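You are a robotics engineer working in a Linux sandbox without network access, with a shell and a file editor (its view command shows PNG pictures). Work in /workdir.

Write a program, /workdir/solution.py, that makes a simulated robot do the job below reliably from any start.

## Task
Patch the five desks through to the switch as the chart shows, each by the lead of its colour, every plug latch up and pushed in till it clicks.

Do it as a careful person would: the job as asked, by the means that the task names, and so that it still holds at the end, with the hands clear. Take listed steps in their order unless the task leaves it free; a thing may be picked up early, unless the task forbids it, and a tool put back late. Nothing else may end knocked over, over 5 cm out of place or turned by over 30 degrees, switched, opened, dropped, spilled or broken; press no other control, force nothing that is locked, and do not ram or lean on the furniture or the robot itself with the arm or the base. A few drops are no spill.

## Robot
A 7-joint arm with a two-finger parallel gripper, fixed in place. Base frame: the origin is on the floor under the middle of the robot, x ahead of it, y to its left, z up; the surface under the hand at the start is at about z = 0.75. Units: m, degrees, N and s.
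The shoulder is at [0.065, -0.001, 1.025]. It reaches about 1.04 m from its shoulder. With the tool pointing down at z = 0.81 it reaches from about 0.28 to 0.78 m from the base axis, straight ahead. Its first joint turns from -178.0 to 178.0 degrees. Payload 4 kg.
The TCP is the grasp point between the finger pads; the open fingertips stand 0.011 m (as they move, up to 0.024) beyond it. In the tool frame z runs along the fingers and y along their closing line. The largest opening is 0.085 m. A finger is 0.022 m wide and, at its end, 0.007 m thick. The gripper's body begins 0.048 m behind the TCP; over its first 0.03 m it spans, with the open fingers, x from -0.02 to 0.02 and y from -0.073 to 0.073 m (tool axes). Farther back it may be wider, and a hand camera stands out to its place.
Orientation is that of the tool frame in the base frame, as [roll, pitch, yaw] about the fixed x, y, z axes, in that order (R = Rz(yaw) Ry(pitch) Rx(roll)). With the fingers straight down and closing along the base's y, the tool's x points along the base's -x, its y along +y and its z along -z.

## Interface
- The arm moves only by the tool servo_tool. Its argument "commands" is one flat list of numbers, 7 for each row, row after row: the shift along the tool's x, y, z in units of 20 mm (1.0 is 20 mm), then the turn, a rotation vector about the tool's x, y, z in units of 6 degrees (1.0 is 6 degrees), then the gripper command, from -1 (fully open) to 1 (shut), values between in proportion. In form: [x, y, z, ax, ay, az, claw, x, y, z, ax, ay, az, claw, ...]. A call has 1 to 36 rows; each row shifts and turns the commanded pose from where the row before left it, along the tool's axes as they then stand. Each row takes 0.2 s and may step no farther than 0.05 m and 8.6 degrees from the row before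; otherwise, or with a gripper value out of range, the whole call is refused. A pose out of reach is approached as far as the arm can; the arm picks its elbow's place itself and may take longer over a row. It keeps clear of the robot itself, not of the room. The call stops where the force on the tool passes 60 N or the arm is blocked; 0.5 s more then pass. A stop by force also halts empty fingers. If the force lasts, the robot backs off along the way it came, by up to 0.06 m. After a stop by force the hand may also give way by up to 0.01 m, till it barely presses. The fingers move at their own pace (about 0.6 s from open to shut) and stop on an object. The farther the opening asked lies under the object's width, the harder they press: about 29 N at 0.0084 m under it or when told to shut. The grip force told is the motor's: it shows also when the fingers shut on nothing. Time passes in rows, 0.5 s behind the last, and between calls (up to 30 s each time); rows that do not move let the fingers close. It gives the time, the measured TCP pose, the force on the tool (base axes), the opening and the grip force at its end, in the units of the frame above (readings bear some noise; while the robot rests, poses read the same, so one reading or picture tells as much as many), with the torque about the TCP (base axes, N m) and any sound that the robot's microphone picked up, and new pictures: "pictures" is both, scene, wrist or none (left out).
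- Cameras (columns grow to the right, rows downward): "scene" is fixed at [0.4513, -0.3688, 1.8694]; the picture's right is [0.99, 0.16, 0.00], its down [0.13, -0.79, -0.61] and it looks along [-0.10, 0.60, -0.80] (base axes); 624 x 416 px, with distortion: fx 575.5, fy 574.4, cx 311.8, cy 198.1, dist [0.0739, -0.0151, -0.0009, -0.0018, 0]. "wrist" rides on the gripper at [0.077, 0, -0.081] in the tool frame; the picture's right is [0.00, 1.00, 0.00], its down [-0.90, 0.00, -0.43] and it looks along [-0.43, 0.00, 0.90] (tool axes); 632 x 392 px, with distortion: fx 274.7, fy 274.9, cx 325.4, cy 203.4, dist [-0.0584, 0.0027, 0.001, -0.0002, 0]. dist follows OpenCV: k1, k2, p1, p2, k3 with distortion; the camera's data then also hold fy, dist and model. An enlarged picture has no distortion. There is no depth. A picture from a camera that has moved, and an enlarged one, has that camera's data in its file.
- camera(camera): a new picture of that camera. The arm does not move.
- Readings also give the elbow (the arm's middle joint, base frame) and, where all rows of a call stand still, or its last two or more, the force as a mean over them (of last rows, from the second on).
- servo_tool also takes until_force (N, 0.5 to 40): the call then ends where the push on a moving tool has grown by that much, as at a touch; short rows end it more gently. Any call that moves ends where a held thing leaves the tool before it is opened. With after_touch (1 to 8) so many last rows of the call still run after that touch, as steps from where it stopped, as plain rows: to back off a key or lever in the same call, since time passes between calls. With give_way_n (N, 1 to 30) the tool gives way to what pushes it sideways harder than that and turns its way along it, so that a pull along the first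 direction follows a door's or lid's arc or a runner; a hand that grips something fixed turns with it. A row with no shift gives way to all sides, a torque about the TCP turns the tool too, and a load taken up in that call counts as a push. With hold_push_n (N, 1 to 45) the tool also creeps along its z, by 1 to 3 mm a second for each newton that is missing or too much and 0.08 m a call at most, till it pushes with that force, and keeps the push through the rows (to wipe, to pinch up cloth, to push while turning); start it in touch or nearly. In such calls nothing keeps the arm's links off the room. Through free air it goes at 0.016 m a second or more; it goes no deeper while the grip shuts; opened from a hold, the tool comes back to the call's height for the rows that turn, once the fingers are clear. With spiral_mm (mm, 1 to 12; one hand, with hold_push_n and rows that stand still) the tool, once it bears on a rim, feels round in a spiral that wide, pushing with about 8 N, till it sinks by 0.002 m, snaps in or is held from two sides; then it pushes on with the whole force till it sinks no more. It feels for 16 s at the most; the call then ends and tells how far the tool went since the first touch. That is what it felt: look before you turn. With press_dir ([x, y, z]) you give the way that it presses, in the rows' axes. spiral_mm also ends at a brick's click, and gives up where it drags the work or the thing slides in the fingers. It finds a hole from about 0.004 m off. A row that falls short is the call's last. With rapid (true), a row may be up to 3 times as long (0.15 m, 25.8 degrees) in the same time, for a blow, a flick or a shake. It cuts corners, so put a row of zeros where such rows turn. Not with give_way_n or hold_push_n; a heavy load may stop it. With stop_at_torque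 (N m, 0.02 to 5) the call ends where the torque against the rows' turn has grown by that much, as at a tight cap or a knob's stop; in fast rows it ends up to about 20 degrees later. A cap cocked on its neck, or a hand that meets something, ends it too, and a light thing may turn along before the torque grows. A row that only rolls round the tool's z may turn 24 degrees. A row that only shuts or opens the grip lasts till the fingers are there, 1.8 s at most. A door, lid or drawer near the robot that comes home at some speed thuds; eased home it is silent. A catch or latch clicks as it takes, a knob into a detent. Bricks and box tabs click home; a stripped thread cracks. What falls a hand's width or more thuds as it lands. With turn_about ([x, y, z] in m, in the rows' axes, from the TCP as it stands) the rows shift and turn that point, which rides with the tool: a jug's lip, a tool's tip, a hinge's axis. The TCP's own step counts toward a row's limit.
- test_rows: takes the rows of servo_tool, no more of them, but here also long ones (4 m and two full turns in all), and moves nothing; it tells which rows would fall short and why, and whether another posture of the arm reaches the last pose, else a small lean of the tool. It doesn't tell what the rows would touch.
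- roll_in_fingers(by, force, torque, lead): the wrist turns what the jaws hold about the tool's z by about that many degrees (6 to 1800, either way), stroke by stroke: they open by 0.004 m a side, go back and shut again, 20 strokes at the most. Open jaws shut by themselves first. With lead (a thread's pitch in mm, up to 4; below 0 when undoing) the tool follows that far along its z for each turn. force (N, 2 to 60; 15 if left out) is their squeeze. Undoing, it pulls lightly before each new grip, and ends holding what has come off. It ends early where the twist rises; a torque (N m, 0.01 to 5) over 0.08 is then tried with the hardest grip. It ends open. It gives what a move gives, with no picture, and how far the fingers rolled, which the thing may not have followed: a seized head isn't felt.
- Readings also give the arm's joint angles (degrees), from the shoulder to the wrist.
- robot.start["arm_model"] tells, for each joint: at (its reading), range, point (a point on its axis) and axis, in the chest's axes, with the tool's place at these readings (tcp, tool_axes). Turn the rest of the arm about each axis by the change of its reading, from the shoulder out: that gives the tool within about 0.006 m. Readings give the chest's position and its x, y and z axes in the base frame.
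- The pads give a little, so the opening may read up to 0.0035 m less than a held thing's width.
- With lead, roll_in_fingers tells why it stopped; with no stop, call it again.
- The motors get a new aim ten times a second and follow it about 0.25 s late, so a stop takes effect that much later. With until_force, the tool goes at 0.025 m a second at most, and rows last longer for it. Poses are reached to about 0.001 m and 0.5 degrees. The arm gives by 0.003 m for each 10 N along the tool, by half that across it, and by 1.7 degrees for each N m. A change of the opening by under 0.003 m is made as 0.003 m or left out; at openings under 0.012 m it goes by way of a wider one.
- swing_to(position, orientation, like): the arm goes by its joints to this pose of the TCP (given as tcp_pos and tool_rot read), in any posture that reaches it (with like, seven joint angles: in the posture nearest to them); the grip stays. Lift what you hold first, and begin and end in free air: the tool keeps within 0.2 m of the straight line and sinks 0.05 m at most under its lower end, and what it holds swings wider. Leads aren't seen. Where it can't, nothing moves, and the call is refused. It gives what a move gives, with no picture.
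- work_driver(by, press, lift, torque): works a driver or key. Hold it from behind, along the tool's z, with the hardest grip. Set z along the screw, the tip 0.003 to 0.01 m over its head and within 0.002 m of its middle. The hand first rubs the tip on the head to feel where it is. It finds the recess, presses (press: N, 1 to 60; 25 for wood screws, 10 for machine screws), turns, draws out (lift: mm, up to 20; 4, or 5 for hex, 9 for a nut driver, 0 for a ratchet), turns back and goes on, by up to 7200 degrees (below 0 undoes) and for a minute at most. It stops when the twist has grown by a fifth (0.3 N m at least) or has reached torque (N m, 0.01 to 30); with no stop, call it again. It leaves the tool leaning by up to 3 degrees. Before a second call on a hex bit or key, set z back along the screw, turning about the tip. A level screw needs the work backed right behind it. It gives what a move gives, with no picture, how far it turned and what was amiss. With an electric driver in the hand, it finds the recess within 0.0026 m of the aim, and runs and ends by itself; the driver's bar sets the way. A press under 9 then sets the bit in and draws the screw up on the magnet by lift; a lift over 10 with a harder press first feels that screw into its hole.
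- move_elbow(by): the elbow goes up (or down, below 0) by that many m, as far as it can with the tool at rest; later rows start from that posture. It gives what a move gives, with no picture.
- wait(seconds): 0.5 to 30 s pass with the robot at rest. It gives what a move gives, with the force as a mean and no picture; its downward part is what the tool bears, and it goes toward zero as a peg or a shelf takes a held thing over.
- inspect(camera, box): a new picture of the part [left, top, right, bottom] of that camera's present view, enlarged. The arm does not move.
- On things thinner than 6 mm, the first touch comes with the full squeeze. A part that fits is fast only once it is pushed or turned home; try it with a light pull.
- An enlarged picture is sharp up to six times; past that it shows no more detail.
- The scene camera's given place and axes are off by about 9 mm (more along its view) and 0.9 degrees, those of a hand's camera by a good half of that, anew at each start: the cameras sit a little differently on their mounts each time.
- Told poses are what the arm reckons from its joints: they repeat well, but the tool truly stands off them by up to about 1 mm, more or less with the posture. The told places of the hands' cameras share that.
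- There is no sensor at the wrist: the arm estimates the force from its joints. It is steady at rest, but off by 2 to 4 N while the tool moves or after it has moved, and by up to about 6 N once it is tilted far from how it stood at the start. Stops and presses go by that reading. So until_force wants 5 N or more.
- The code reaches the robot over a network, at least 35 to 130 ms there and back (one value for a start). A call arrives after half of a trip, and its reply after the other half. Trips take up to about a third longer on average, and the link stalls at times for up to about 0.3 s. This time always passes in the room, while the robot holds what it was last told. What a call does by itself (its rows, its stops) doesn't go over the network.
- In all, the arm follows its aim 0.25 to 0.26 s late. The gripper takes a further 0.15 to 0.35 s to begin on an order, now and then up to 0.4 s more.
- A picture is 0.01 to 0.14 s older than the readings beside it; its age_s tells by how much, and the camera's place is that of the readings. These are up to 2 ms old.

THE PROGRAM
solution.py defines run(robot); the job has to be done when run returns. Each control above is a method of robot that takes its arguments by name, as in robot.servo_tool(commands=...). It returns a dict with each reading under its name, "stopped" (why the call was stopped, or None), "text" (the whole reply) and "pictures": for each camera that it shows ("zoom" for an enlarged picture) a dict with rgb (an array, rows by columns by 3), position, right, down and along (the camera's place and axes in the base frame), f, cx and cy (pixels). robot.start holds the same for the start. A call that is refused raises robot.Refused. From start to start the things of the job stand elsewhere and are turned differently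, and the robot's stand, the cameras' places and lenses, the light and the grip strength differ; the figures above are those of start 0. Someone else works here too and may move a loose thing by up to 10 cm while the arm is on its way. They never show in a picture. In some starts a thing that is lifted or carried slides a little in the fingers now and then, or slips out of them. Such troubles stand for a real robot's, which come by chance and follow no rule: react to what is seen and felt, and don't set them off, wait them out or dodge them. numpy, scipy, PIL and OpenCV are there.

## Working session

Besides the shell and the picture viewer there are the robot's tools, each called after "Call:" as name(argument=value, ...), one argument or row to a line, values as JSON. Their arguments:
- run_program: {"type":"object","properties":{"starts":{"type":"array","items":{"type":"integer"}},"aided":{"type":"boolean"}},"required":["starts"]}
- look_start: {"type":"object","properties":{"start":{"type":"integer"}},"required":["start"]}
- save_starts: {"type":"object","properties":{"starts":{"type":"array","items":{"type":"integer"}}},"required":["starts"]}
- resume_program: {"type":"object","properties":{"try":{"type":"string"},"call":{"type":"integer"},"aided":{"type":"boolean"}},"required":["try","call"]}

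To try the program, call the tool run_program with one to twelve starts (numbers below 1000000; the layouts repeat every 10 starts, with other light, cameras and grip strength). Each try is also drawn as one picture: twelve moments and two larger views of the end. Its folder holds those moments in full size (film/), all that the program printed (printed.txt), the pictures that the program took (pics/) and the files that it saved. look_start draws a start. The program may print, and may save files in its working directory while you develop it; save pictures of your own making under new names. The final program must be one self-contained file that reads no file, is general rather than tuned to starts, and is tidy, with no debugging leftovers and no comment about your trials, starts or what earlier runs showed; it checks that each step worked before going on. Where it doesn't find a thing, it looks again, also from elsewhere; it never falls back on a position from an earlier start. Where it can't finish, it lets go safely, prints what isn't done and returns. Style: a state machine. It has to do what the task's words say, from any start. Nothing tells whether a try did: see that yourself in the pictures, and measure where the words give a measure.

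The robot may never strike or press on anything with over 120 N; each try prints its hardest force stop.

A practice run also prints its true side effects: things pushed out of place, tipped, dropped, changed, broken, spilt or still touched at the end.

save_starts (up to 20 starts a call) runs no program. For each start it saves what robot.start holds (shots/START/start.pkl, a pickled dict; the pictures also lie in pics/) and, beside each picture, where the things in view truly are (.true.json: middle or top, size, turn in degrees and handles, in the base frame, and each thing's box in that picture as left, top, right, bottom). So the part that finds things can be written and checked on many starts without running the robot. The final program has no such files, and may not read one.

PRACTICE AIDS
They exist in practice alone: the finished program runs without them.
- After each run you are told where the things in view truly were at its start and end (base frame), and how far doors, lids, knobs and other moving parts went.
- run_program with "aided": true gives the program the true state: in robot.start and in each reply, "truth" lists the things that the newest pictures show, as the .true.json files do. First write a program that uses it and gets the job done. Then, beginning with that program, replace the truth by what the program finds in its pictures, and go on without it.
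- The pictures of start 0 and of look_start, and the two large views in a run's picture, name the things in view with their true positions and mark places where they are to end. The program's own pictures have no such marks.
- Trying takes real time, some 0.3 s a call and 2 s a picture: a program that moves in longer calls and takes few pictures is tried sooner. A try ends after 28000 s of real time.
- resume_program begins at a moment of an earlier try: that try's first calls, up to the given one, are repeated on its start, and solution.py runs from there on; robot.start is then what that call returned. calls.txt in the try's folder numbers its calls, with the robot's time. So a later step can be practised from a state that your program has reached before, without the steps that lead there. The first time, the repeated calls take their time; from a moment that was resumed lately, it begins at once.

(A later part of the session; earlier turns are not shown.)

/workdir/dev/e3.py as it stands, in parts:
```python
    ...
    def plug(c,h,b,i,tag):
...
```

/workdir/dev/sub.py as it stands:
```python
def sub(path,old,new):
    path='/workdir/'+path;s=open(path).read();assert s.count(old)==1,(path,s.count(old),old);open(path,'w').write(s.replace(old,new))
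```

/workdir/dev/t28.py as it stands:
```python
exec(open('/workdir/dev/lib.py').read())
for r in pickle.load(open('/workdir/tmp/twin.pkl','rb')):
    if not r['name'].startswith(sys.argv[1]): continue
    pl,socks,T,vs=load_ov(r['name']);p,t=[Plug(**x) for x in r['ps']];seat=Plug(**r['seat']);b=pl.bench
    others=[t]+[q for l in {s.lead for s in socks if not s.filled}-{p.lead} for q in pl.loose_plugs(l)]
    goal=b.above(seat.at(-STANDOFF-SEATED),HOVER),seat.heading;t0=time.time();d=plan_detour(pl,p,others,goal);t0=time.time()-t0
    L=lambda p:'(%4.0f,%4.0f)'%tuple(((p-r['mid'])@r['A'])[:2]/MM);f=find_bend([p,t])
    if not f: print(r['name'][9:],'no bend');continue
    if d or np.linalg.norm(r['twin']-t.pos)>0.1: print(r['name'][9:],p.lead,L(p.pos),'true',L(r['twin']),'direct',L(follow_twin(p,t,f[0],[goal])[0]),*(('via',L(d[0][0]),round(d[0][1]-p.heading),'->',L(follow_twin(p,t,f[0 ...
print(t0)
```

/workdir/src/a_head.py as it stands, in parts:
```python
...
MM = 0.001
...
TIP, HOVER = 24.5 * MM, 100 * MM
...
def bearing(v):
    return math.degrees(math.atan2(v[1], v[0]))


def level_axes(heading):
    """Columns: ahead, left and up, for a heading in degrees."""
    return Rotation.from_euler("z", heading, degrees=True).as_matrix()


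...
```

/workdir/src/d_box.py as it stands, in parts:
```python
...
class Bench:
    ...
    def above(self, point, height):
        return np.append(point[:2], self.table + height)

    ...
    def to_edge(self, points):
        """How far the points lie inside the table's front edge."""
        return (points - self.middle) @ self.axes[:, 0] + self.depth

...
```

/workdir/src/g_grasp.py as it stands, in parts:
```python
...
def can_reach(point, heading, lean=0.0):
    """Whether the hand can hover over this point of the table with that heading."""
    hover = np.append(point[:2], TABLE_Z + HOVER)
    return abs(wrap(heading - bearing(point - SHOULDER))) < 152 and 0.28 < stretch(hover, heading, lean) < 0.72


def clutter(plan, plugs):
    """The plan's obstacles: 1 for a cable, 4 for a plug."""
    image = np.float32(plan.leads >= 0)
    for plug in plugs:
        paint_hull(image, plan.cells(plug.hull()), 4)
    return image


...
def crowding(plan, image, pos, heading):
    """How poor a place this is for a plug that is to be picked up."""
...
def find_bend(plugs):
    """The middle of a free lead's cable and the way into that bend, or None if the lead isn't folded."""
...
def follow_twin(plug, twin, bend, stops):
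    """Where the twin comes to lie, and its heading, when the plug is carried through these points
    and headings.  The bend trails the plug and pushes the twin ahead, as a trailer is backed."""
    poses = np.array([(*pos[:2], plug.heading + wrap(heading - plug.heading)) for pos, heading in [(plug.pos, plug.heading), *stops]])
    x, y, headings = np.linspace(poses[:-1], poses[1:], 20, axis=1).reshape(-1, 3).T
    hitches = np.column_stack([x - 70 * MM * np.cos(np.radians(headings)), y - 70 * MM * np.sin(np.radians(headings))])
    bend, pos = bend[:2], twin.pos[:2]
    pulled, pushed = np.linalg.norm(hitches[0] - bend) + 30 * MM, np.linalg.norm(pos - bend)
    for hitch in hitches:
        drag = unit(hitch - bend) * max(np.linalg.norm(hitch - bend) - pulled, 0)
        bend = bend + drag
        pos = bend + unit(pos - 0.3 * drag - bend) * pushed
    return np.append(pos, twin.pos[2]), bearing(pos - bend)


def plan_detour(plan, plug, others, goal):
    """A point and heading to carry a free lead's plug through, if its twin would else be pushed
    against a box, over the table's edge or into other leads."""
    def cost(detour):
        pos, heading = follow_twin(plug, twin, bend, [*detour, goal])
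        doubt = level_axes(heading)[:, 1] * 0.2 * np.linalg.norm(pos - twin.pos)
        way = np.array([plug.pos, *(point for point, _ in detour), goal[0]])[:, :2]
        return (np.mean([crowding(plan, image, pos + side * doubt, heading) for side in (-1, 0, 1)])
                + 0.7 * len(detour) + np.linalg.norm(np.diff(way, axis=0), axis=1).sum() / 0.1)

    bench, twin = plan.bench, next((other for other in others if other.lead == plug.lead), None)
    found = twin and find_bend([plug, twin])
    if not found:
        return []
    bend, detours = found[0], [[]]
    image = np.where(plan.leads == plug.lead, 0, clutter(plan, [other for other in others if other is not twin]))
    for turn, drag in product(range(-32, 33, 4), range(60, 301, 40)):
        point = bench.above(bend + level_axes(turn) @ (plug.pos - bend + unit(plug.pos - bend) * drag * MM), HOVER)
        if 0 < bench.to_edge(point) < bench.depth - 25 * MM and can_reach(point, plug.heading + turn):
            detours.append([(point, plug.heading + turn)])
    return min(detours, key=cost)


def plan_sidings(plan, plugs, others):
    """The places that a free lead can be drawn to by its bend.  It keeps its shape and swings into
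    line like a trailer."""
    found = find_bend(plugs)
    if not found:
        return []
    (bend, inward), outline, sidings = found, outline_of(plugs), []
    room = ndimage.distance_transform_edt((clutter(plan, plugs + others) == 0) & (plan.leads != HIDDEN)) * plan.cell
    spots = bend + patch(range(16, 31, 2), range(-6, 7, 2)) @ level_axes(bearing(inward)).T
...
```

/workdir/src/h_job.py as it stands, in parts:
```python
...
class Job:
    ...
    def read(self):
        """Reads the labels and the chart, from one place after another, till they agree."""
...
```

```bash
cd /workdir && python3 - <<'E'
exec(open('dev/sub.py').read())
G='src/g_grasp.py'
s=open(G).read();a=s.index('def plan_detour');b=s.index('def plan_sidings')
s=s[:a]+'''def plan_detour(plan, plug, others, goal):
    """Points and headings to carry a free lead's plug through, where its twin would else be pushed
    against a box or over the table's edge: a swing about the bend, then a drag."""
    def cost(detour):
        pos, dragged = follow_twin(plug, twin, bend, [*detour, goal])
        heading = bearing(pos - dragged)
        doubt = level_axes(heading)[:, 1] * 0.2 * np.linalg.norm(pos - twin.pos)
        way = np.array([plug.pos, *(point for point, _ in detour), goal[0]])[:, :2]
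        return (np.mean([crowding(plan, image, pos + side * doubt, heading) for side in (-1, 0, 1)])
                + max(0, 20 * MM - bench.to_edge(dragged)) / (8 * MM)
                + 0.5 * len(detour) + np.linalg.norm(np.diff(way, axis=0), axis=1).sum() / 0.1)

    bench, twin = plan.bench, next((other for other in others if other.lead == plug.lead), None)
    found = twin and find_bend([plug, twin])
    if not found:
        return []
    bend, detours = found[0], [[]]
    image = np.where(plan.leads == plug.lead, 0, clutter(plan, [other for other in others if other is not twin])) / 2
    for swing, angle, drag in product(range(-40, 41, 5), range(-45, 46, 15), range(60, 341, 40)):
        first = bench.above(bend + level_axes(swing) @ (plug.pos - bend), HOVER)
        second = first + level_axes(bearing(first - bend) + angle)[:, 0] * drag * MM
        detour = [(first, plug.heading + swing), (second, plug.heading + swing + angle / 2)]
        if all(-60 * MM < bench.to_edge(point) < bench.depth - 10 * MM and can_reach(point, heading) for point, heading in detour):
            detours.append(detour)
    return min(detours, key=cost)


'''+s[b:]
open(G,'w').write(s)
sub(G,'''    """Where the twin comes to lie, and its heading, when the plug is carried through these points
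    and headings.''','''    """Where the twin and the bend come to lie when the plug is carried through these points and
    headings.''')
sub(G,'    return np.append(pos, twin.pos[2]), bearing(pos - bend)','    return np.append(pos, twin.pos[2]), np.append(bend, twin.pos[2])')
sub('dev/t28.py',"L(d[0][0]),round(d[0][1]-p.heading)","round(d[0][1]-p.heading),L(d[0][0]),L(d[1][0])")
sub('dev/t28.py',"if d or np.linalg.norm(r['twin']-t.pos)>0.1:","if d or not -0.28<((r['twin']-r['mid'])@r['A'])[0]<-0.08:")
E
python3 dev/t28.py 024
```

```text
100_247 0 ( -88,-302) true ( -44, -88) direct ( -24,-104) via -5 ( -68,-316) ( -14,-187) -> ( -73, -73)
100_444 1 (-264,-262) true (-323, -99) direct (-419,-156) via -40 ( -77,-281) ( -12,  52) -> (-367,-268)
101_039 3 (-106, 136) true (-202, 116) direct (-193, 132) via -15 (-173, 166) (-246,  98) -> (-197, 112)
101_275 4 (-204, 212) true (-340,  84) direct (-330,  85) via -10 (-250, 225) (-377,  45) -> (-271,   5)
102_123 2 ( -68, 134) true (-108, 113) direct (-108, 116) via 0 ( -68, 134) ( -24,  44) -> ( -95,  49)
102_150 3 (-200, 150) true ( -22, -39) direct (-216,-151)
102_271 0 ( -84,-308) true ( -27, -90) direct (  31,-160) via 40 (-263,-236) (-340,  95) -> ( -38,-302)
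102_331 1 (-190,-234) true (-335, -12) direct (-282, -40) via 5 (-215,-233) (-316,-137) -> (-224, -11)
103_180 2 ( -36, 282) true ( -65, 165) direct ( -34, 187) via 0 ( -36, 282) ( -14, 184) -> ( -52, 174)
103_266 3 (-238, 182) true (-289,  43) direct (-290,  57)
103_352 1 (-174,-264) true (-346, -75) direct (-255, -34)
104_267 1 (-194,-244) true (-282, -58) direct (-225,  13)
104_324 4 (-224, 198) true (-324,  30) direct (-323,  14) via -20 (-317, 194) (-347, -24) -> (-228, -43)
105_137 2 ( -62, 256) true ( -26,  92) direct ( 174,  91) via -15 (-133, 261) (-359,   8) -> (  17, 241)
105_275 0 ( -52,-238) true ( -61, -50) direct ( -91, -60)
105_329 4 (-210, 172) true (-319,  29) direct (-315,  15) via -15 (-281, 166) (-324,  32) -> (-266, -22)
106_183 2 ( -52, 264) true ( -88, 121) direct ( -78, 126) via 0 ( -52, 264) ( -29, 167) -> ( -91, 123)
106_237 0 ( -48,-242) true ( -76, -52) direct ( -69, -59) via -5 ( -24,-248) ( -19,-108) -> (-104, -55)
106_295 4 (-184, 240) true (-328,  90) direct (-429, 225) via 25 ( -68, 265) ( -11, -70) -> (-355, 296)
106_412 1 (-206,-240) true (-353,-116) direct (-364, -95) via 15 (-277,-256) (-325,-124) -> (-317, -27)
107_144 2 ( -60, 190) true (  14,   4) direct ( 151, -77) via 5 ( -36, 189) ( -39,-151) -> (  47,-208)
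107_223 0 ( -70,-304) true ( -26, -98) direct (   3,-120) via -5 ( -50,-318) ( -18,-101) -> ( -43, -80)
107_305 1 (-216,-142) true (-297,  -8) direct (-296,  -9)
107_385 4 (-216, 222) true (-349,  88) direct (-351,  69) via -5 (-240, 224) (-334, -19) -> (-298, -14)
108_107 2 ( -66,  52) true (  18,   0) direct ( 116, -87)
108_214 0 ( -50,-284) true ( -30, -96) direct ( -16, -96) via 0 ( -50,-284) ( -19,-107) -> ( -56, -73)
108_431 no bend
109_214 2 ( -54, 300) true ( -29, 178) direct ( -24, 185) via 5 ( -34, 314) ( -13, 176) -> ( -45, 164)
109_295 0 ( -52,-278) true ( -38,-122) direct ( -41, -84) via -5 ( -29,-287) ( -52, -68) -> ( -90, -70)
109_372 4 (-278, 238) true (-335, 102) direct (-416, 105) via 0 (-278, 238) (-355,  32) -> (-385,  12)
111_054 3 (-106, 138) true (-206, 114) direct (-193, 132) via -15 (-173, 167) (-225,  81) -> (-199, 110)
111_186 0 (-208,-148) true (-117,-275) direct ( -62,-226) via 10 (-257,-137) (-372, 140) -> (-181,-217)
111_258 1 ( -60,-278) true (-134,-106) direct ( -59, -30) via 0 ( -60,-278) ( -24,-102) -> (-104, -19)
111_315 4 (-194, 214) true (-342,  98) direct (-341,  93) via -15 (-264, 232) (-378, -45) -> (-275, -34)
112_098 2 ( -66, 136) true (-106, 114) direct (-106, 116) via 0 ( -66, 136) ( -47,  38) -> ( -92,  50)
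112_124 3 (-200, 152) true ( -22, -36) direct (-211,-152) via 0 (-200, 152) (-244,  19) -> (-155,-169)
112_266 0 ( -50,-280) true (-107,-185) direct ( -33, -77) via 0 ( -50,-280) ( -15,-186) -> ( -51, -62)
0.5084216594696045
```

```bash
cd /workdir && python3 - <<'E'
exec(open('dev/sub.py').read())
G='src/g_grasp.py'
sub(G,'''        return (np.mean([crowding(plan, image, pos + side * doubt, heading) for side in (-1, 0, 1)])
''','''        return (np.mean([crowding(plan, image, spot, heading) + np.interp(math.dist(spot[:2], goal[0][:2]) / MM, [30, 110], [8, 0])
                         for spot in (pos - doubt, pos, pos + doubt)])
''')
sub(G,'if other is not twin])) / 2','if other is not twin])) / 3')
E
python3 dev/t28.py 024 | grep -v " 4 ("; sed -i 's/and can_reach(point, heading) for point, heading in detour/and stretch(point) < 0.79 for point, heading in detour/' src/g_grasp.py; echo; python3 dev/t28.py 024 | grep " [02] ("
```

```text
100_192 2 ( -54, 212) true ( -86, 100) direct ( -99, 134) via 0 ( -54, 212) ( -33,  33) -> (-127,  73)
100_247 0 ( -88,-302) true ( -44, -88) direct ( -24,-104) via -15 ( -32,-349) ( -16, -10) -> ( -87, -37)
100_444 1 (-264,-262) true (-323, -99) direct (-419,-156) via -40 ( -77,-281) ( -12,  52) -> (-367,-268)
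101_039 3 (-106, 136) true (-202, 116) direct (-193, 132) via -15 (-173, 166) (-246,  98) -> (-197, 112)
102_123 2 ( -68, 134) true (-108, 113) direct (-108, 116) via 0 ( -68, 134) ( -24,  44) -> ( -95,  49)
102_150 3 (-200, 150) true ( -22, -39) direct (-216,-151)
102_271 0 ( -84,-308) true ( -27, -90) direct (  31,-160) via 40 (-263,-236) (-340,  95) -> ( -38,-302)
102_331 1 (-190,-234) true (-335, -12) direct (-282, -40) via 10 (-239,-235) (-290,-105) -> (-223, -10)
103_180 2 ( -36, 282) true ( -65, 165) direct ( -34, 187) via -5 ( -58, 272) ( -12, -65) -> ( -22,  -8)
103_266 3 (-238, 182) true (-289,  43) direct (-290,  57)
103_352 1 (-174,-264) true (-346, -75) direct (-255, -34)
104_267 1 (-194,-244) true (-282, -58) direct (-225,  13)
105_137 2 ( -62, 256) true ( -26,  92) direct ( 174,  91) via -15 (-133, 261) (-359,   8) -> (  17, 241)
105_275 0 ( -52,-238) true ( -61, -50) direct ( -91, -60) via 0 ( -52,-238) ( -87,  60) -> (-145,  15)
106_183 2 ( -52, 264) true ( -88, 121) direct ( -78, 126) via 5 ( -29, 270) ( -17,  51) -> (-107,  68)
106_237 0 ( -48,-242) true ( -76, -52) direct ( -69, -59) via -5 ( -24,-248) ( -13,  52) -> (-142,   7)
106_412 1 (-206,-240) true (-353,-116) direct (-364, -95) via 15 (-277,-256) (-325,-124) -> (-317, -27)
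107_144 2 ( -60, 190) true (  14,   4) direct ( 151, -77) via 5 ( -36, 189) ( -39,-151) -> (  47,-208)
107_223 0 ( -70,-304) true ( -26, -98) direct (   3,-120) via -5 ( -50,-318) ( -18,-101) -> ( -43, -80)
107_305 1 (-216,-142) true (-297,  -8) direct (-296,  -9)
108_107 2 ( -66,  52) true (  18,   0) direct ( 116, -87)
108_214 0 ( -50,-284) true ( -30, -96) direct ( -16, -96) via -5 ( -28,-295) ( -29,  45) -> ( -59,   3)
108_431 no bend
109_214 2 ( -54, 300) true ( -29, 178) direct ( -24, 185) via 0 ( -54, 300) ( -47, 200) -> ( -35, 173)
109_295 0 ( -52,-278) true ( -38,-122) direct ( -41, -84) via 0 ( -52,-278) ( -28,  61) -> (-112,  14)
111_054 3 (-106, 138) true (-206, 114) direct (-193, 132) via -15 (-173, 167) (-225,  81) -> (-199, 110)
111_186 0 (-208,-148) true (-117,-275) direct ( -62,-226) via 10 (-257,-137) (-372, 140) -> (-181,-217)
111_258 1 ( -60,-278) true (-134,-106) direct ( -59, -30) via -5 ( -39,-290) ( -30,  50) -> (-121,  23)
112_098 2 ( -66, 136) true (-106, 114) direct (-106, 116) via 0 ( -66, 136) ( -22,  46) -> ( -93,  49)
112_124 3 (-200, 152) true ( -22, -36) direct (-211,-152)
112_266 0 ( -50,-280) true (-107,-185) direct ( -33, -77) via 0 ( -50,-280) ( -20,  18) -> ( -25,   3)
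0.5061078071594238

100_192 2 ( -54, 212) true ( -86, 100) direct ( -99, 134) via 0 ( -54, 212) ( -33,  33) -> (-127,  73)
100_247 0 ( -88,-302) true ( -44, -88) direct ( -24,-104) via -15 ( -32,-349) ( -16, -10) -> ( -87, -37)
102_123 2 ( -68, 134) true (-108, 113) direct (-108, 116) via 0 ( -68, 134) ( -24,  44) -> ( -95,  49)
102_271 0 ( -84,-308) true ( -27, -90) direct (  31,-160) via 40 (-263,-236) (-340,  95) -> ( -38,-302)
103_180 2 ( -36, 282) true ( -65, 165) direct ( -34, 187) via -5 ( -58, 272) ( -12, -65) -> ( -22,  -8)
105_137 2 ( -62, 256) true ( -26,  92) direct ( 174,  91) via -40 (-240, 310) (-366,  -6) -> ( -20, 264)
105_275 0 ( -52,-238) true ( -61, -50) direct ( -91, -60) via 0 ( -52,-238) ( -87,  60) -> (-145,  15)
106_183 2 ( -52, 264) true ( -88, 121) direct ( -78, 126) via 5 ( -29, 270) ( -17,  51) -> (-107,  68)
106_237 0 ( -48,-242) true ( -76, -52) direct ( -69, -59) via -5 ( -24,-248) ( -13,  52) -> (-142,   7)
107_144 2 ( -60, 190) true (  14,   4) direct ( 151, -77) via 5 ( -36, 189) ( -39,-151) -> (  47,-208)
107_223 0 ( -70,-304) true ( -26, -98) direct (   3,-120) via -5 ( -50,-318) ( -18,-101) -> ( -43, -80)
108_107 2 ( -66,  52) true (  18,   0) direct ( 116, -87)
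108_214 0 ( -50,-284) true ( -30, -96) direct ( -16, -96) via -5 ( -28,-295) ( -29,  45) -> ( -59,   3)
109_214 2 ( -54, 300) true ( -29, 178) direct ( -24, 185) via 10 ( -16, 331) ( -22,  31) -> ( -22,  77)
109_295 0 ( -52,-278) true ( -38,-122) direct ( -41, -84) via 0 ( -52,-278) ( -28,  61) -> (-112,  14)
111_186 0 (-208,-148) true (-117,-275) direct ( -62,-226) via 10 (-257,-137) (-372, 140) -> (-181,-217)
112_098 2 ( -66, 136) true (-106, 114) direct (-106, 116) via 0 ( -66, 136) ( -22,  46) -> ( -93,  49)
112_266 0 ( -50,-280) true (-107,-185) direct ( -33, -77) via 0 ( -50,-280) ( -20,  18) -> ( -25,   3)
```

```bash
cd /workdir && ls src dev && wc -l src/*.py && cat build.sh && cat src/g_grasp.py
```

```text
dev:
al.py
al2.py
b.sh
ba0.py
ba1.py
base.py
brief.py
c9.py
c9b.py
c9c.py
calls.py
col.py
e1.py
e2.py
e3.py
e4.py
e5.py
e6.py
e7.py
e8.py
en.py
ev.py
fit1.py
hook.py
lay.py
lib.py
m1.py
mk.py
mont.py
ov.py
ov2.py
q.py
replay.py
roll.py
sub.py
t1.py
t10.py
t11.py
t12.py
t13.py
t14.py
t15.py
t16.py
t17.py
t18.py
t19.py
t2.py
t20.py
t21.py
t22.py
t23.py
t24.py
t25.py
t26.py
t27.py
t28.py
t3.py
t4.py
t5.py
t6.py
t7.py
t8.py
t9.py
tr.py
trace.py
x1.py
x2.py
x3.py
x4.py
x5.py
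x6.py

src:
a_head.py
b_arm.py
c_cam.py
d_box.py
e_read.py
f_plug.py
g_grasp.py
h_job.py
    84 src/a_head.py
   135 src/b_arm.py
    78 src/c_cam.py
   182 src/d_box.py
   115 src/e_read.py
   347 src/f_plug.py
   345 src/g_grasp.py
   721 src/h_job.py
  2007 total
#!/bin/bash
# usage: build.sh [extra dev files]
cd /workdir
python3 - "$@" <<'P'
import sys,glob
parts=[open(f).read().strip('\n') for f in sorted(glob.glob('src/*.py'))+sys.argv[1:]]
open('solution.py','w').write('\n\n\n'.join(parts)+'\n')
compile(open('solution.py').read(),'solution.py','exec')
P
@dataclass
class Grasp:
    """The tool's pose with the open fingertips on the table.  They come down `run_up` behind it
    and slide forward, which sweeps other cables off the plug.  Rolled, they also slide in from the side."""
    pos: np.ndarray
    axes: np.ndarray
    heading: float
    gap: float
    lean: float
    roll: float
    run_up: float

    @property
    def landing(self):
        return self.pos - level_axes(self.heading) @ [self.run_up, (self.roll - np.clip(self.roll, -15, 15)) / 6 * MM, 0]


def rolled_axes(heading, lean, roll):
    return Rotation.from_rotvec(level_axes(heading)[:, 0] * math.radians(roll)).as_matrix() @ tool_axes(heading, lean)


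def grasp_at(bench, point, heading, gap, lean=0.0, roll=0.0, run_up=0.0):
    axes = rolled_axes(heading, lean, roll)
    tips = bench.above(point, np.abs(axes[2, :2]) @ [11 * MM, gap / 2 + 7 * MM])
    return Grasp(tips - axes[:, 2] * TIP, axes, heading, gap, lean, roll, run_up)


def hand_is_clear(plan, pos, axes, gap, margin=2 * MM):
    """Whether the hand can come straight down to this pose past the boxes and the seated plugs."""
    heights = np.arange(0, 80, 3) * MM
    out, half = gap / 2 + np.interp(heights, *HAND.T), np.where(heights < 37 * MM, 11 * MM, 14 * MM)
    points = pos + np.vstack([np.column_stack([x * half, y * out, TIP - heights])
                              for x in (-1, 0, 1) for y in (-1, -0.5, 0, 0.5, 1)]) @ axes.T
    low = points[points[:, 2] < plan.bench.table + BOX_HEIGHT + margin]
    if any((box.distance(low) < margin).any() for box in plan.bench.boxes):
        return False
    for plug in plan.seated:
        x, y, z = ((low - plug.pos) @ plug.axes).T
        if ((x > TAIL - 8 * MM) & (np.abs(y) < BOOT[1] + margin) & (z < BOOT[2] + margin)).any():
            return False
    return True


def can_reach(point, heading, lean=0.0):
    """Whether the hand can hover over this point of the table with that heading."""
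    hover = np.append(point[:2], TABLE_Z + HOVER)
    return abs(wrap(heading - bearing(point - SHOULDER))) < 152 and 0.28 < stretch(hover, heading, lean) < 0.72


def clutter(plan, plugs):
    """The plan's obstacles: 1 for a cable, 4 for a plug."""
    image = np.float32(plan.leads >= 0)
    for plug in plugs:
        paint_hull(image, plan.cells(plug.hull()), 4)
    return image


def clutter_around(plan, plug, others, length):
    """The obstacles that stay when the plug is moved with that length of its cable."""
    moved = np.zeros(plan.leads.shape, np.uint8)
    course = np.vstack([plug.at(NOSE[0]), plug.cable[:round(length / LINK)]])
    cv2.polylines(moved, [plan.cells(course).round().astype(np.int32)], False, 1, round(24 * MM / plan.cell))
    image = clutter(plan, others)
    return np.where(moved & (plan.leads == plug.lead) & (image < 4), 0, image)


def under_fingers(plan, image, grasp, start, end):
    """The image under the fingertips while they slide from `start` to `end`, behind the grasp."""
    out = np.arange(-1, 10, 1.5) + grasp.gap / 2 / MM
    points = patch(np.arange(-start / MM - 12, 12.1 - end / MM, 2), [*out, *-out])
    return plan.lookup(grasp.pos + grasp.axes[:, 2] * TIP + points @ level_axes(grasp.heading).T, image)


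def is_covered(plan, plug):
    leads = plan.lookup(plug.pos + patch(range(-20, 31), (-3, 0, 3)) @ plug.axes.T)
    return ((leads >= 0) & (leads != plug.lead)).sum() > 5


def plan_grasp(plan, plug, others, lean, tilt):
    """The plainest way to take the plug by its boot, with the camera behind it and the hand rolled
    by about `tilt`, or None."""
    if not can_reach(plug.pos, plug.heading):
        return None
    image = clutter(plan, others)
    paint_hull(image, plan.cells(plug.hull(1.5 * MM)), 0)
    covered = is_covered(plan, plug)
    best_cost, best = math.inf, None
    for roll, gap, back, run_up in product((0, 8, -8, 13, -13), (22, 19), (2, 7, 11, -4), range(0, 49, 6)):
        cost = roll ** 2 / 32 + (22 - gap) / 4 + max(back, -3 * back) / 6 + run_up / 15 + (run_up > 0)
        if cost >= best_cost or abs(tilt + roll) > 55:
            continue
        grasp = grasp_at(plan.bench, plug.at(-back * MM), plug.heading, gap * MM, lean, tilt + roll, run_up * MM)
        landing = under_fingers(plan, image, grasp, grasp.run_up, grasp.run_up)
        if landing.mean() > 0.01:
            if covered or run_up or roll or landing.max() > 1:
                continue
            cost += 2
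        if under_fingers(plan, image, grasp, grasp.run_up, 0).max() > 1:
            cost += 3
        if cost < best_cost and all(hand_is_clear(plan, pos, grasp.axes, grasp.gap) and plan.bench.to_edge(pos) > 0
                                    for pos in (grasp.pos, grasp.landing)):
            best_cost, best = cost, grasp
    return best


def crowding(plan, image, pos, heading):
    """How poor a place this is for a plug that is to be picked up."""
    bench, axes = plan.bench, level_axes(heading)
    near = plan.lookup(pos + patch(range(-36, 37, 3), range(-27, 28, 3)) @ axes.T, image).mean()
    wide = plan.lookup(pos + patch(range(-54, 55, 6), range(-48, 49, 6)) @ axes.T, image).mean()
    ahead, left, _ = (pos - bench.middle) @ bench.axes
    astray = max(0, 85 * MM - bench.room(pos)) + max(0, ahead + 60 * MM) + 3 * max(0, 50 * MM - bench.to_edge(pos), abs(left) - 0.4)
    grasp = grasp_at(bench, pos, heading, OPEN)
    awkward = not (can_reach(pos, heading - 15) and can_reach(pos, heading + 15) and hand_is_clear(plan, grasp.pos, grasp.axes, OPEN, 12 * MM))
    return 30 * near + 15 * wide + astray / (15 * MM) + 4 * awkward


def plan_tow(plan, plug, others, vain):
    """A grasp on the plug's cable, away from the spots where that was in vain, and points and
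    headings for the hand that bring the plug into the open.  None if the cable has no free stretch."""
    bench, image = plan.bench, clutter(plan, others)
    best_cost, best = math.inf, None
    for k in range(3, min(len(plug.cable) - 3, round(0.6 * CABLE_LENGTH / LINK)), 2):
        length = k * LINK
        if length / (60 * MM) + 1 > best_cost:
            break
        spot, heading = plug.cable[k], bearing(plug.cable[k - 2] - plug.cable[k + 2])
        grasp = grasp_at(bench, spot, heading if can_reach(spot, heading) else heading + 180, 17 * MM)
        if (under_fingers(plan, image, grasp, 2 * MM, -2 * MM).mean() > 0.01 or bench.to_edge(spot) < 15 * MM
                or not can_reach(spot, grasp.heading) or not hand_is_clear(plan, grasp.pos, grasp.axes, grasp.gap, 3 * MM)):
            continue
        liftable = plug.score and length < 90 * MM and not plan.on_top(plug, length + 30 * MM)
        around = clutter_around(plan, plug, others, length + (0.03 if liftable else 0.1))
        effort = length / (60 * MM) + 4 * sum(np.linalg.norm((old - spot)[:2]) < 35 * MM for old in vain)
        cost, path = (plan_swing if liftable else plan_pull)(plan, plug, around, grasp, length, best_cost - effort)
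        if path:
            best_cost, best = cost + effort, (grasp, path)
    return best


def may_tow(plan, plug, grasp, length, hand, turn):
    """Whether the hand may go there with the cable, held that far from the plug."""
    def strain(point):
        left = (point - bench.middle) @ bench.axes[:, 1]
        taut = [np.linalg.norm(point - seated.at(TAIL)) + length + plug.unseen + 50 * MM - CABLE_LENGTH
                for seated in plan.seated if seated.lead == plug.lead]
        return np.array([55 * MM - bench.to_edge(point), abs(left) - WORKING_WIDTH / 2, *taut])

    bench, heading = plan.bench, grasp.heading + turn
    return ((strain(hand) <= np.maximum(strain(grasp.pos), 0)).all() and can_reach(hand, heading)
            and hand_is_clear(plan, hand, tool_axes(heading), grasp.gap, 3 * MM))


def plan_pull(plan, plug, around, grasp, length, best_cost):
    """The cheapest straight pull that trails the plug into the open, and its cost."""
    rod, best = (plug.pos - grasp.pos)[:2], None
    reach, k = np.linalg.norm(rod) + plug.unseen, round(length / LINK)
    for angle in range(-100, 101, 20):
        way, path = level_axes(bearing(plug.cable[k + 2] - plug.cable[k - 2]) + angle)[:, 0], []
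        trailer, turn = grasp.pos[:2] + unit(rod) * reach, 0
        for n in range(1, 31):
            hand, cost = grasp.pos + way * n * 10 * MM, n / 10 + abs(angle) / 150
            trailer = hand[:2] + unit(trailer - hand[:2]) * reach
            turn += np.clip(wrap(bearing(trailer - hand[:2]) - bearing(rod) - turn), -7, 7)
            if cost > best_cost or not may_tow(plan, plug, grasp, length, hand, turn):
                break
            path.append((hand + UP * 18 * MM, grasp.heading + turn))
            if n >= 4 and n % 2 == 0:
                trailing = plug.heading if reach > 0.15 else bearing(rod)
                cost += crowding(plan, around, plan.bench.above(trailer, BOOT[2]), trailing + turn)
                if cost < best_cost:
                    best_cost, best = cost, [(grasp.pos + UP * 18 * MM, grasp.heading), path[-1]]
    return best_cost, best


def plan_swing(plan, plug, around, grasp, length, best_cost):
    """The cheapest way to lift the plug by a short bit of its cable and lay it in the open, and its cost."""
    rod, best = (plug.pos - grasp.pos) * [1, 1, 0], None
    for shift, turn in product(patch(range(-144, 145, 18), range(-144, 145, 18)), (0, 25, -25, 50, -50)):
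        cost = np.linalg.norm(shift) / (70 * MM) + abs(turn) / 50
        hand, swung = grasp.pos + shift, level_axes(turn) @ rod
        if cost > best_cost or np.linalg.norm(shift + swung - rod) < 30 * MM:
            continue
        cost += crowding(plan, around, plan.bench.above(hand + swung, BOOT[2]), plug.heading + turn)
        if cost < best_cost and may_tow(plan, plug, grasp, length, hand, turn):
            lift, heading = UP * (length + 45 * MM), grasp.heading + turn
            best_cost, best = cost, [(grasp.pos + lift, grasp.heading), (hand + lift + unit(swung) * length / 2, heading),
                                     (hand + UP * 18 * MM, heading)]
    return best_cost, best


def brink(bench, plug):
    """Where the plug's cable runs over the table's edge, or None."""
    return next((point for point in plug.cable if bench.to_edge(point) < 0), None)


def winding(plug, twin):
    """Above zero for a pair's left plug: its cable turns to its right, and its twin lies there."""
    ways = np.diff(plug.cable[::4], axis=0)
    turn = wrap(np.diff(np.degrees(np.arctan2(ways[:, 1], ways[:, 0])))).sum()
    return turn + 60 * unit(plug.pos - twin.pos) @ plug.axes[:, 1]


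@dataclass(eq=False)
class Siding:
    """Where a lead waits for its turn: the places of its plugs, then points along it.  With a path
    for the shut fingers, it has to be drawn there by its bend."""
    outline: np.ndarray
    cost: float
    path: list = None


def outline_of(plugs):
    return np.vstack([plugs[0].pos, plugs[-1].pos, *(plug.at(20 * MM) for plug in plugs),
                      *(plug.cable[:round(CABLE_LENGTH / LINK / len(plugs)):4] for plug in plugs)])


def hemmed_in(plan, pos, heading):
    grasp = grasp_at(plan.bench, pos, heading, OPEN)
    return not (can_reach(pos, heading) and plan.bench.to_edge(pos) > 15 * MM and hand_is_clear(plan, grasp.pos, grasp.axes, OPEN))


def hook_at(plan, point, heading):
    """The pose that has the shut fingertips on this point, or None.  Far out they lean, and then
    turn away from the robot."""
    bench = plan.bench
    lean, turn = (np.interp(stretch(bench.above(point, HOVER)), span, [0, 30]) for span in ([0.68, 0.78], [0.78, 0.85]))
    heading += np.clip(wrap(bearing(point - SHOULDER) - heading), -turn, turn)
    hook = grasp_at(bench, point + level_axes(heading)[:, 0] * min(lean / 3, 8) * MM, heading, 0, lean)
    on_table = bench.to_edge(point) > 20 * MM and abs((point - bench.middle) @ bench.axes[:, 1]) < WORKING_WIDTH / 2
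    return hook if on_table and can_reach(hook.pos, heading, lean) and hand_is_clear(plan, hook.pos, hook.axes, 0, 4 * MM) else None


def find_bend(plugs):
    """The middle of a free lead's cable and the way into that bend, or None if the lead isn't folded."""
    cable, between = max((plug.cable for plug in plugs), key=len), (plugs[0].pos + plugs[1].pos) / 2
    if len(cable) * LINK < 0.58 * CABLE_LENGTH:
        return None
    k = max(range(round(0.4 * CABLE_LENGTH / LINK), min(round(0.6 * CABLE_LENGTH / LINK), len(cable) - 7)),
            key=lambda k: np.linalg.norm(cable[k] - between))
    inward = unit(cable[k - 7] + cable[k + 7] - 2 * cable[k])
    return (cable[k], inward) if inward @ unit(between - cable[k]) > 0.6 else None


def follow_twin(plug, twin, bend, stops):
    """Where the twin and the bend come to lie when the plug is carried through these points and
    headings.  The bend trails the plug and pushes the twin ahead, as a trailer is backed."""
    poses = np.array([(*pos[:2], plug.heading + wrap(heading - plug.heading)) for pos, heading in [(plug.pos, plug.heading), *stops]])
    x, y, headings = np.linspace(poses[:-1], poses[1:], 20, axis=1).reshape(-1, 3).T
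    hitches = np.column_stack([x - 70 * MM * np.cos(np.radians(headings)), y - 70 * MM * np.sin(np.radians(headings))])
    bend, pos = bend[:2], twin.pos[:2]
    pulled, pushed = np.linalg.norm(hitches[0] - bend) + 30 * MM, np.linalg.norm(pos - bend)
    for hitch in hitches:
        drag = unit(hitch - bend) * max(np.linalg.norm(hitch - bend) - pulled, 0)
        bend = bend + drag
        pos = bend + unit(pos - 0.3 * drag - bend) * pushed
    return np.append(pos, twin.pos[2]), np.append(bend, twin.pos[2])


def plan_detour(plan, plug, others, goal):
    """Points and headings to carry a free lead's plug through, where its twin would else be pushed
    against a box or over the table's edge: a swing about the bend, then a drag."""
    def cost(detour):
        pos, dragged = follow_twin(plug, twin, bend, [*detour, goal])
        heading = bearing(pos - dragged)
        doubt = level_axes(heading)[:, 1] * 0.2 * np.linalg.norm(pos - twin.pos)
        way = np.array([plug.pos, *(point for point, _ in detour), goal[0]])[:, :2]
        return (np.mean([crowding(plan, image, spot, heading) + np.interp(math.dist(spot[:2], goal[0][:2]) / MM, [30, 110], [8, 0])
                         for spot in (pos - doubt, pos, pos + doubt)])
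                + max(0, 20 * MM - bench.to_edge(dragged)) / (8 * MM)
                + 0.5 * len(detour) + np.linalg.norm(np.diff(way, axis=0), axis=1).sum() / 0.1)

    bench, twin = plan.bench, next((other for other in others if other.lead == plug.lead), None)
    found = twin and find_bend([plug, twin])
    if not found:
        return []
    bend, detours = found[0], [[]]
    image = np.where(plan.leads == plug.lead, 0, clutter(plan, [other for other in others if other is not twin])) / 3
    for swing, angle, drag in product(range(-40, 41, 5), range(-45, 46, 15), range(60, 341, 40)):
        first = bench.above(bend + level_axes(swing) @ (plug.pos - bend), HOVER)
        second = first + level_axes(bearing(first - bend) + angle)[:, 0] * drag * MM
        detour = [(first, plug.heading + swing), (second, plug.heading + swing + angle / 2)]
        if all(-60 * MM < bench.to_edge(point) < bench.depth - 10 * MM and stretch(point) < 0.79 for point, heading in detour):
            detours.append(detour)
    return min(detours, key=cost)


def plan_sidings(plan, plugs, others):
    """The places that a free lead can be drawn to by its bend.  It keeps its shape and swings into
    line like a trailer."""
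    found = find_bend(plugs)
    if not found:
        return []
    (bend, inward), outline, sidings = found, outline_of(plugs), []
    room = ndimage.distance_transform_edt((clutter(plan, plugs + others) == 0) & (plan.leads != HIDDEN)) * plan.cell
    spots = bend + patch(range(16, 31, 2), range(-6, 7, 2)) @ level_axes(bearing(inward)).T
    spot = max(spots, key=lambda spot: min(plan.lookup(spot, room), 18 * MM))
    if plan.lookup(spot, room) <= 12 * MM:
        return []
    foreign = np.float32((plan.solid >= 0) & (plan.solid != plugs[0].lead))
    in_the_way = cv2.dilate(foreign, np.ones((round(14 * MM / plan.cell),) * 2))
    axis = (bend - outline[:2].mean(0)) * [1, 1, 0]
    heading = min(bearing(axis) + 90, bearing(axis) - 90, key=lambda heading: abs(wrap(heading - bearing(bend - SHOULDER))))
    contact = bend + unit(spot - bend) * (7 * MM + CABLE_WIDTH / 2)
    for angle in range(-60, 61, 15):
        way, cost = level_axes(bearing(axis) + angle)[:, 0], 1.5 + abs(angle) / 45
        path = [hook_at(plan, spot, heading), hook_at(plan, contact, heading)]
        for n in range(1, 29):
            lag = 2 * math.atan(math.tan(math.radians(angle / 2)) * math.exp(-n * 10 * MM / np.linalg.norm(axis)))
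            turn, point = angle - math.degrees(lag), contact + way * n * 10 * MM
            moved = point + (outline - contact) @ level_axes(turn).T
            path.append(hook_at(plan, point, heading + turn))
            # Leaning along their way, the fingertips would ride up on the cable.
            if any(hook is None for hook in path) or path[-1].axes[:, 2] @ way > 0.1 or plan.lookup(point, in_the_way):
                break
            cost += 0.03 + 0.5 * plan.lookup(moved[:2], in_the_way).sum()
            if n % 3 == 1 and n > 1:
                poor = sum(6 * hemmed_in(plan, pos, plug.heading + turn) for pos, plug in zip(moved, plugs))
                brim = np.interp(plan.bench.to_edge(moved).min() / MM, [0, 15, 35], [12, 3, 0])
                sidings.append(Siding(moved, cost + poor + brim, path.copy()))
    return sidings


def jostling(first, later, beneath):
    """How much two waiting leads get in each other's way, for all pairs of their sidings.  Worst
    is to lift the first from beneath the later."""
    a, b = (np.array([siding.outline[:, :2] for siding in sidings]) for sidings in (first, later))
    gaps = cdist(a.reshape(-1, 2), b.reshape(-1, 2)).reshape(a.shape[:2] + b.shape[:2]) / MM
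    touching = np.interp(gaps.min((1, 3)), [10, 25], [10 + 4 * beneath, 0])
    touching[0, 0] = 14 * beneath
    return (touching + np.interp(gaps[:, :2].min(3), [16, 34], [3, 0]).sum(1)
            + np.interp(gaps[..., :2].min(1), [16, 34], [1.5, 0]).sum(2))


def exposure(bench, seats, spots):
    """How much a lead in these seats gets in the way of plugs at these spots.  It comes to lie in
    a V that points at the robot, and covers them or shuts them in."""
    right, left = sorted(((seat.at(TAIL) - bench.middle) @ bench.axes[:, :2] for seat in seats), key=lambda tail: tail[1])
    sag = np.array([0.92 * math.sqrt(max(CABLE_LENGTH ** 2 - np.sum((left - right) ** 2), 0)) / 2, 0])
    corners = np.array([right, right - 0.2 * sag, (left + right) / 2 - sag, left - 0.2 * sag, left])
    course = np.linspace(corners[:-1], corners[1:], 20).reshape(-1, 2)
    spots = (spots - bench.middle) @ bench.axes[:, :2]
    distance = np.linalg.norm(spots[..., None, :] - course, axis=-1).min(-1)
    inside = spots[..., 0] > np.interp(spots[..., 1], corners[1:4, 1], corners[1:4, 0], math.inf, math.inf)
    return np.interp(np.where(inside, -distance, distance) / MM, [-60, -30, 15, 55], [2.5, 6, 6, 0])
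```

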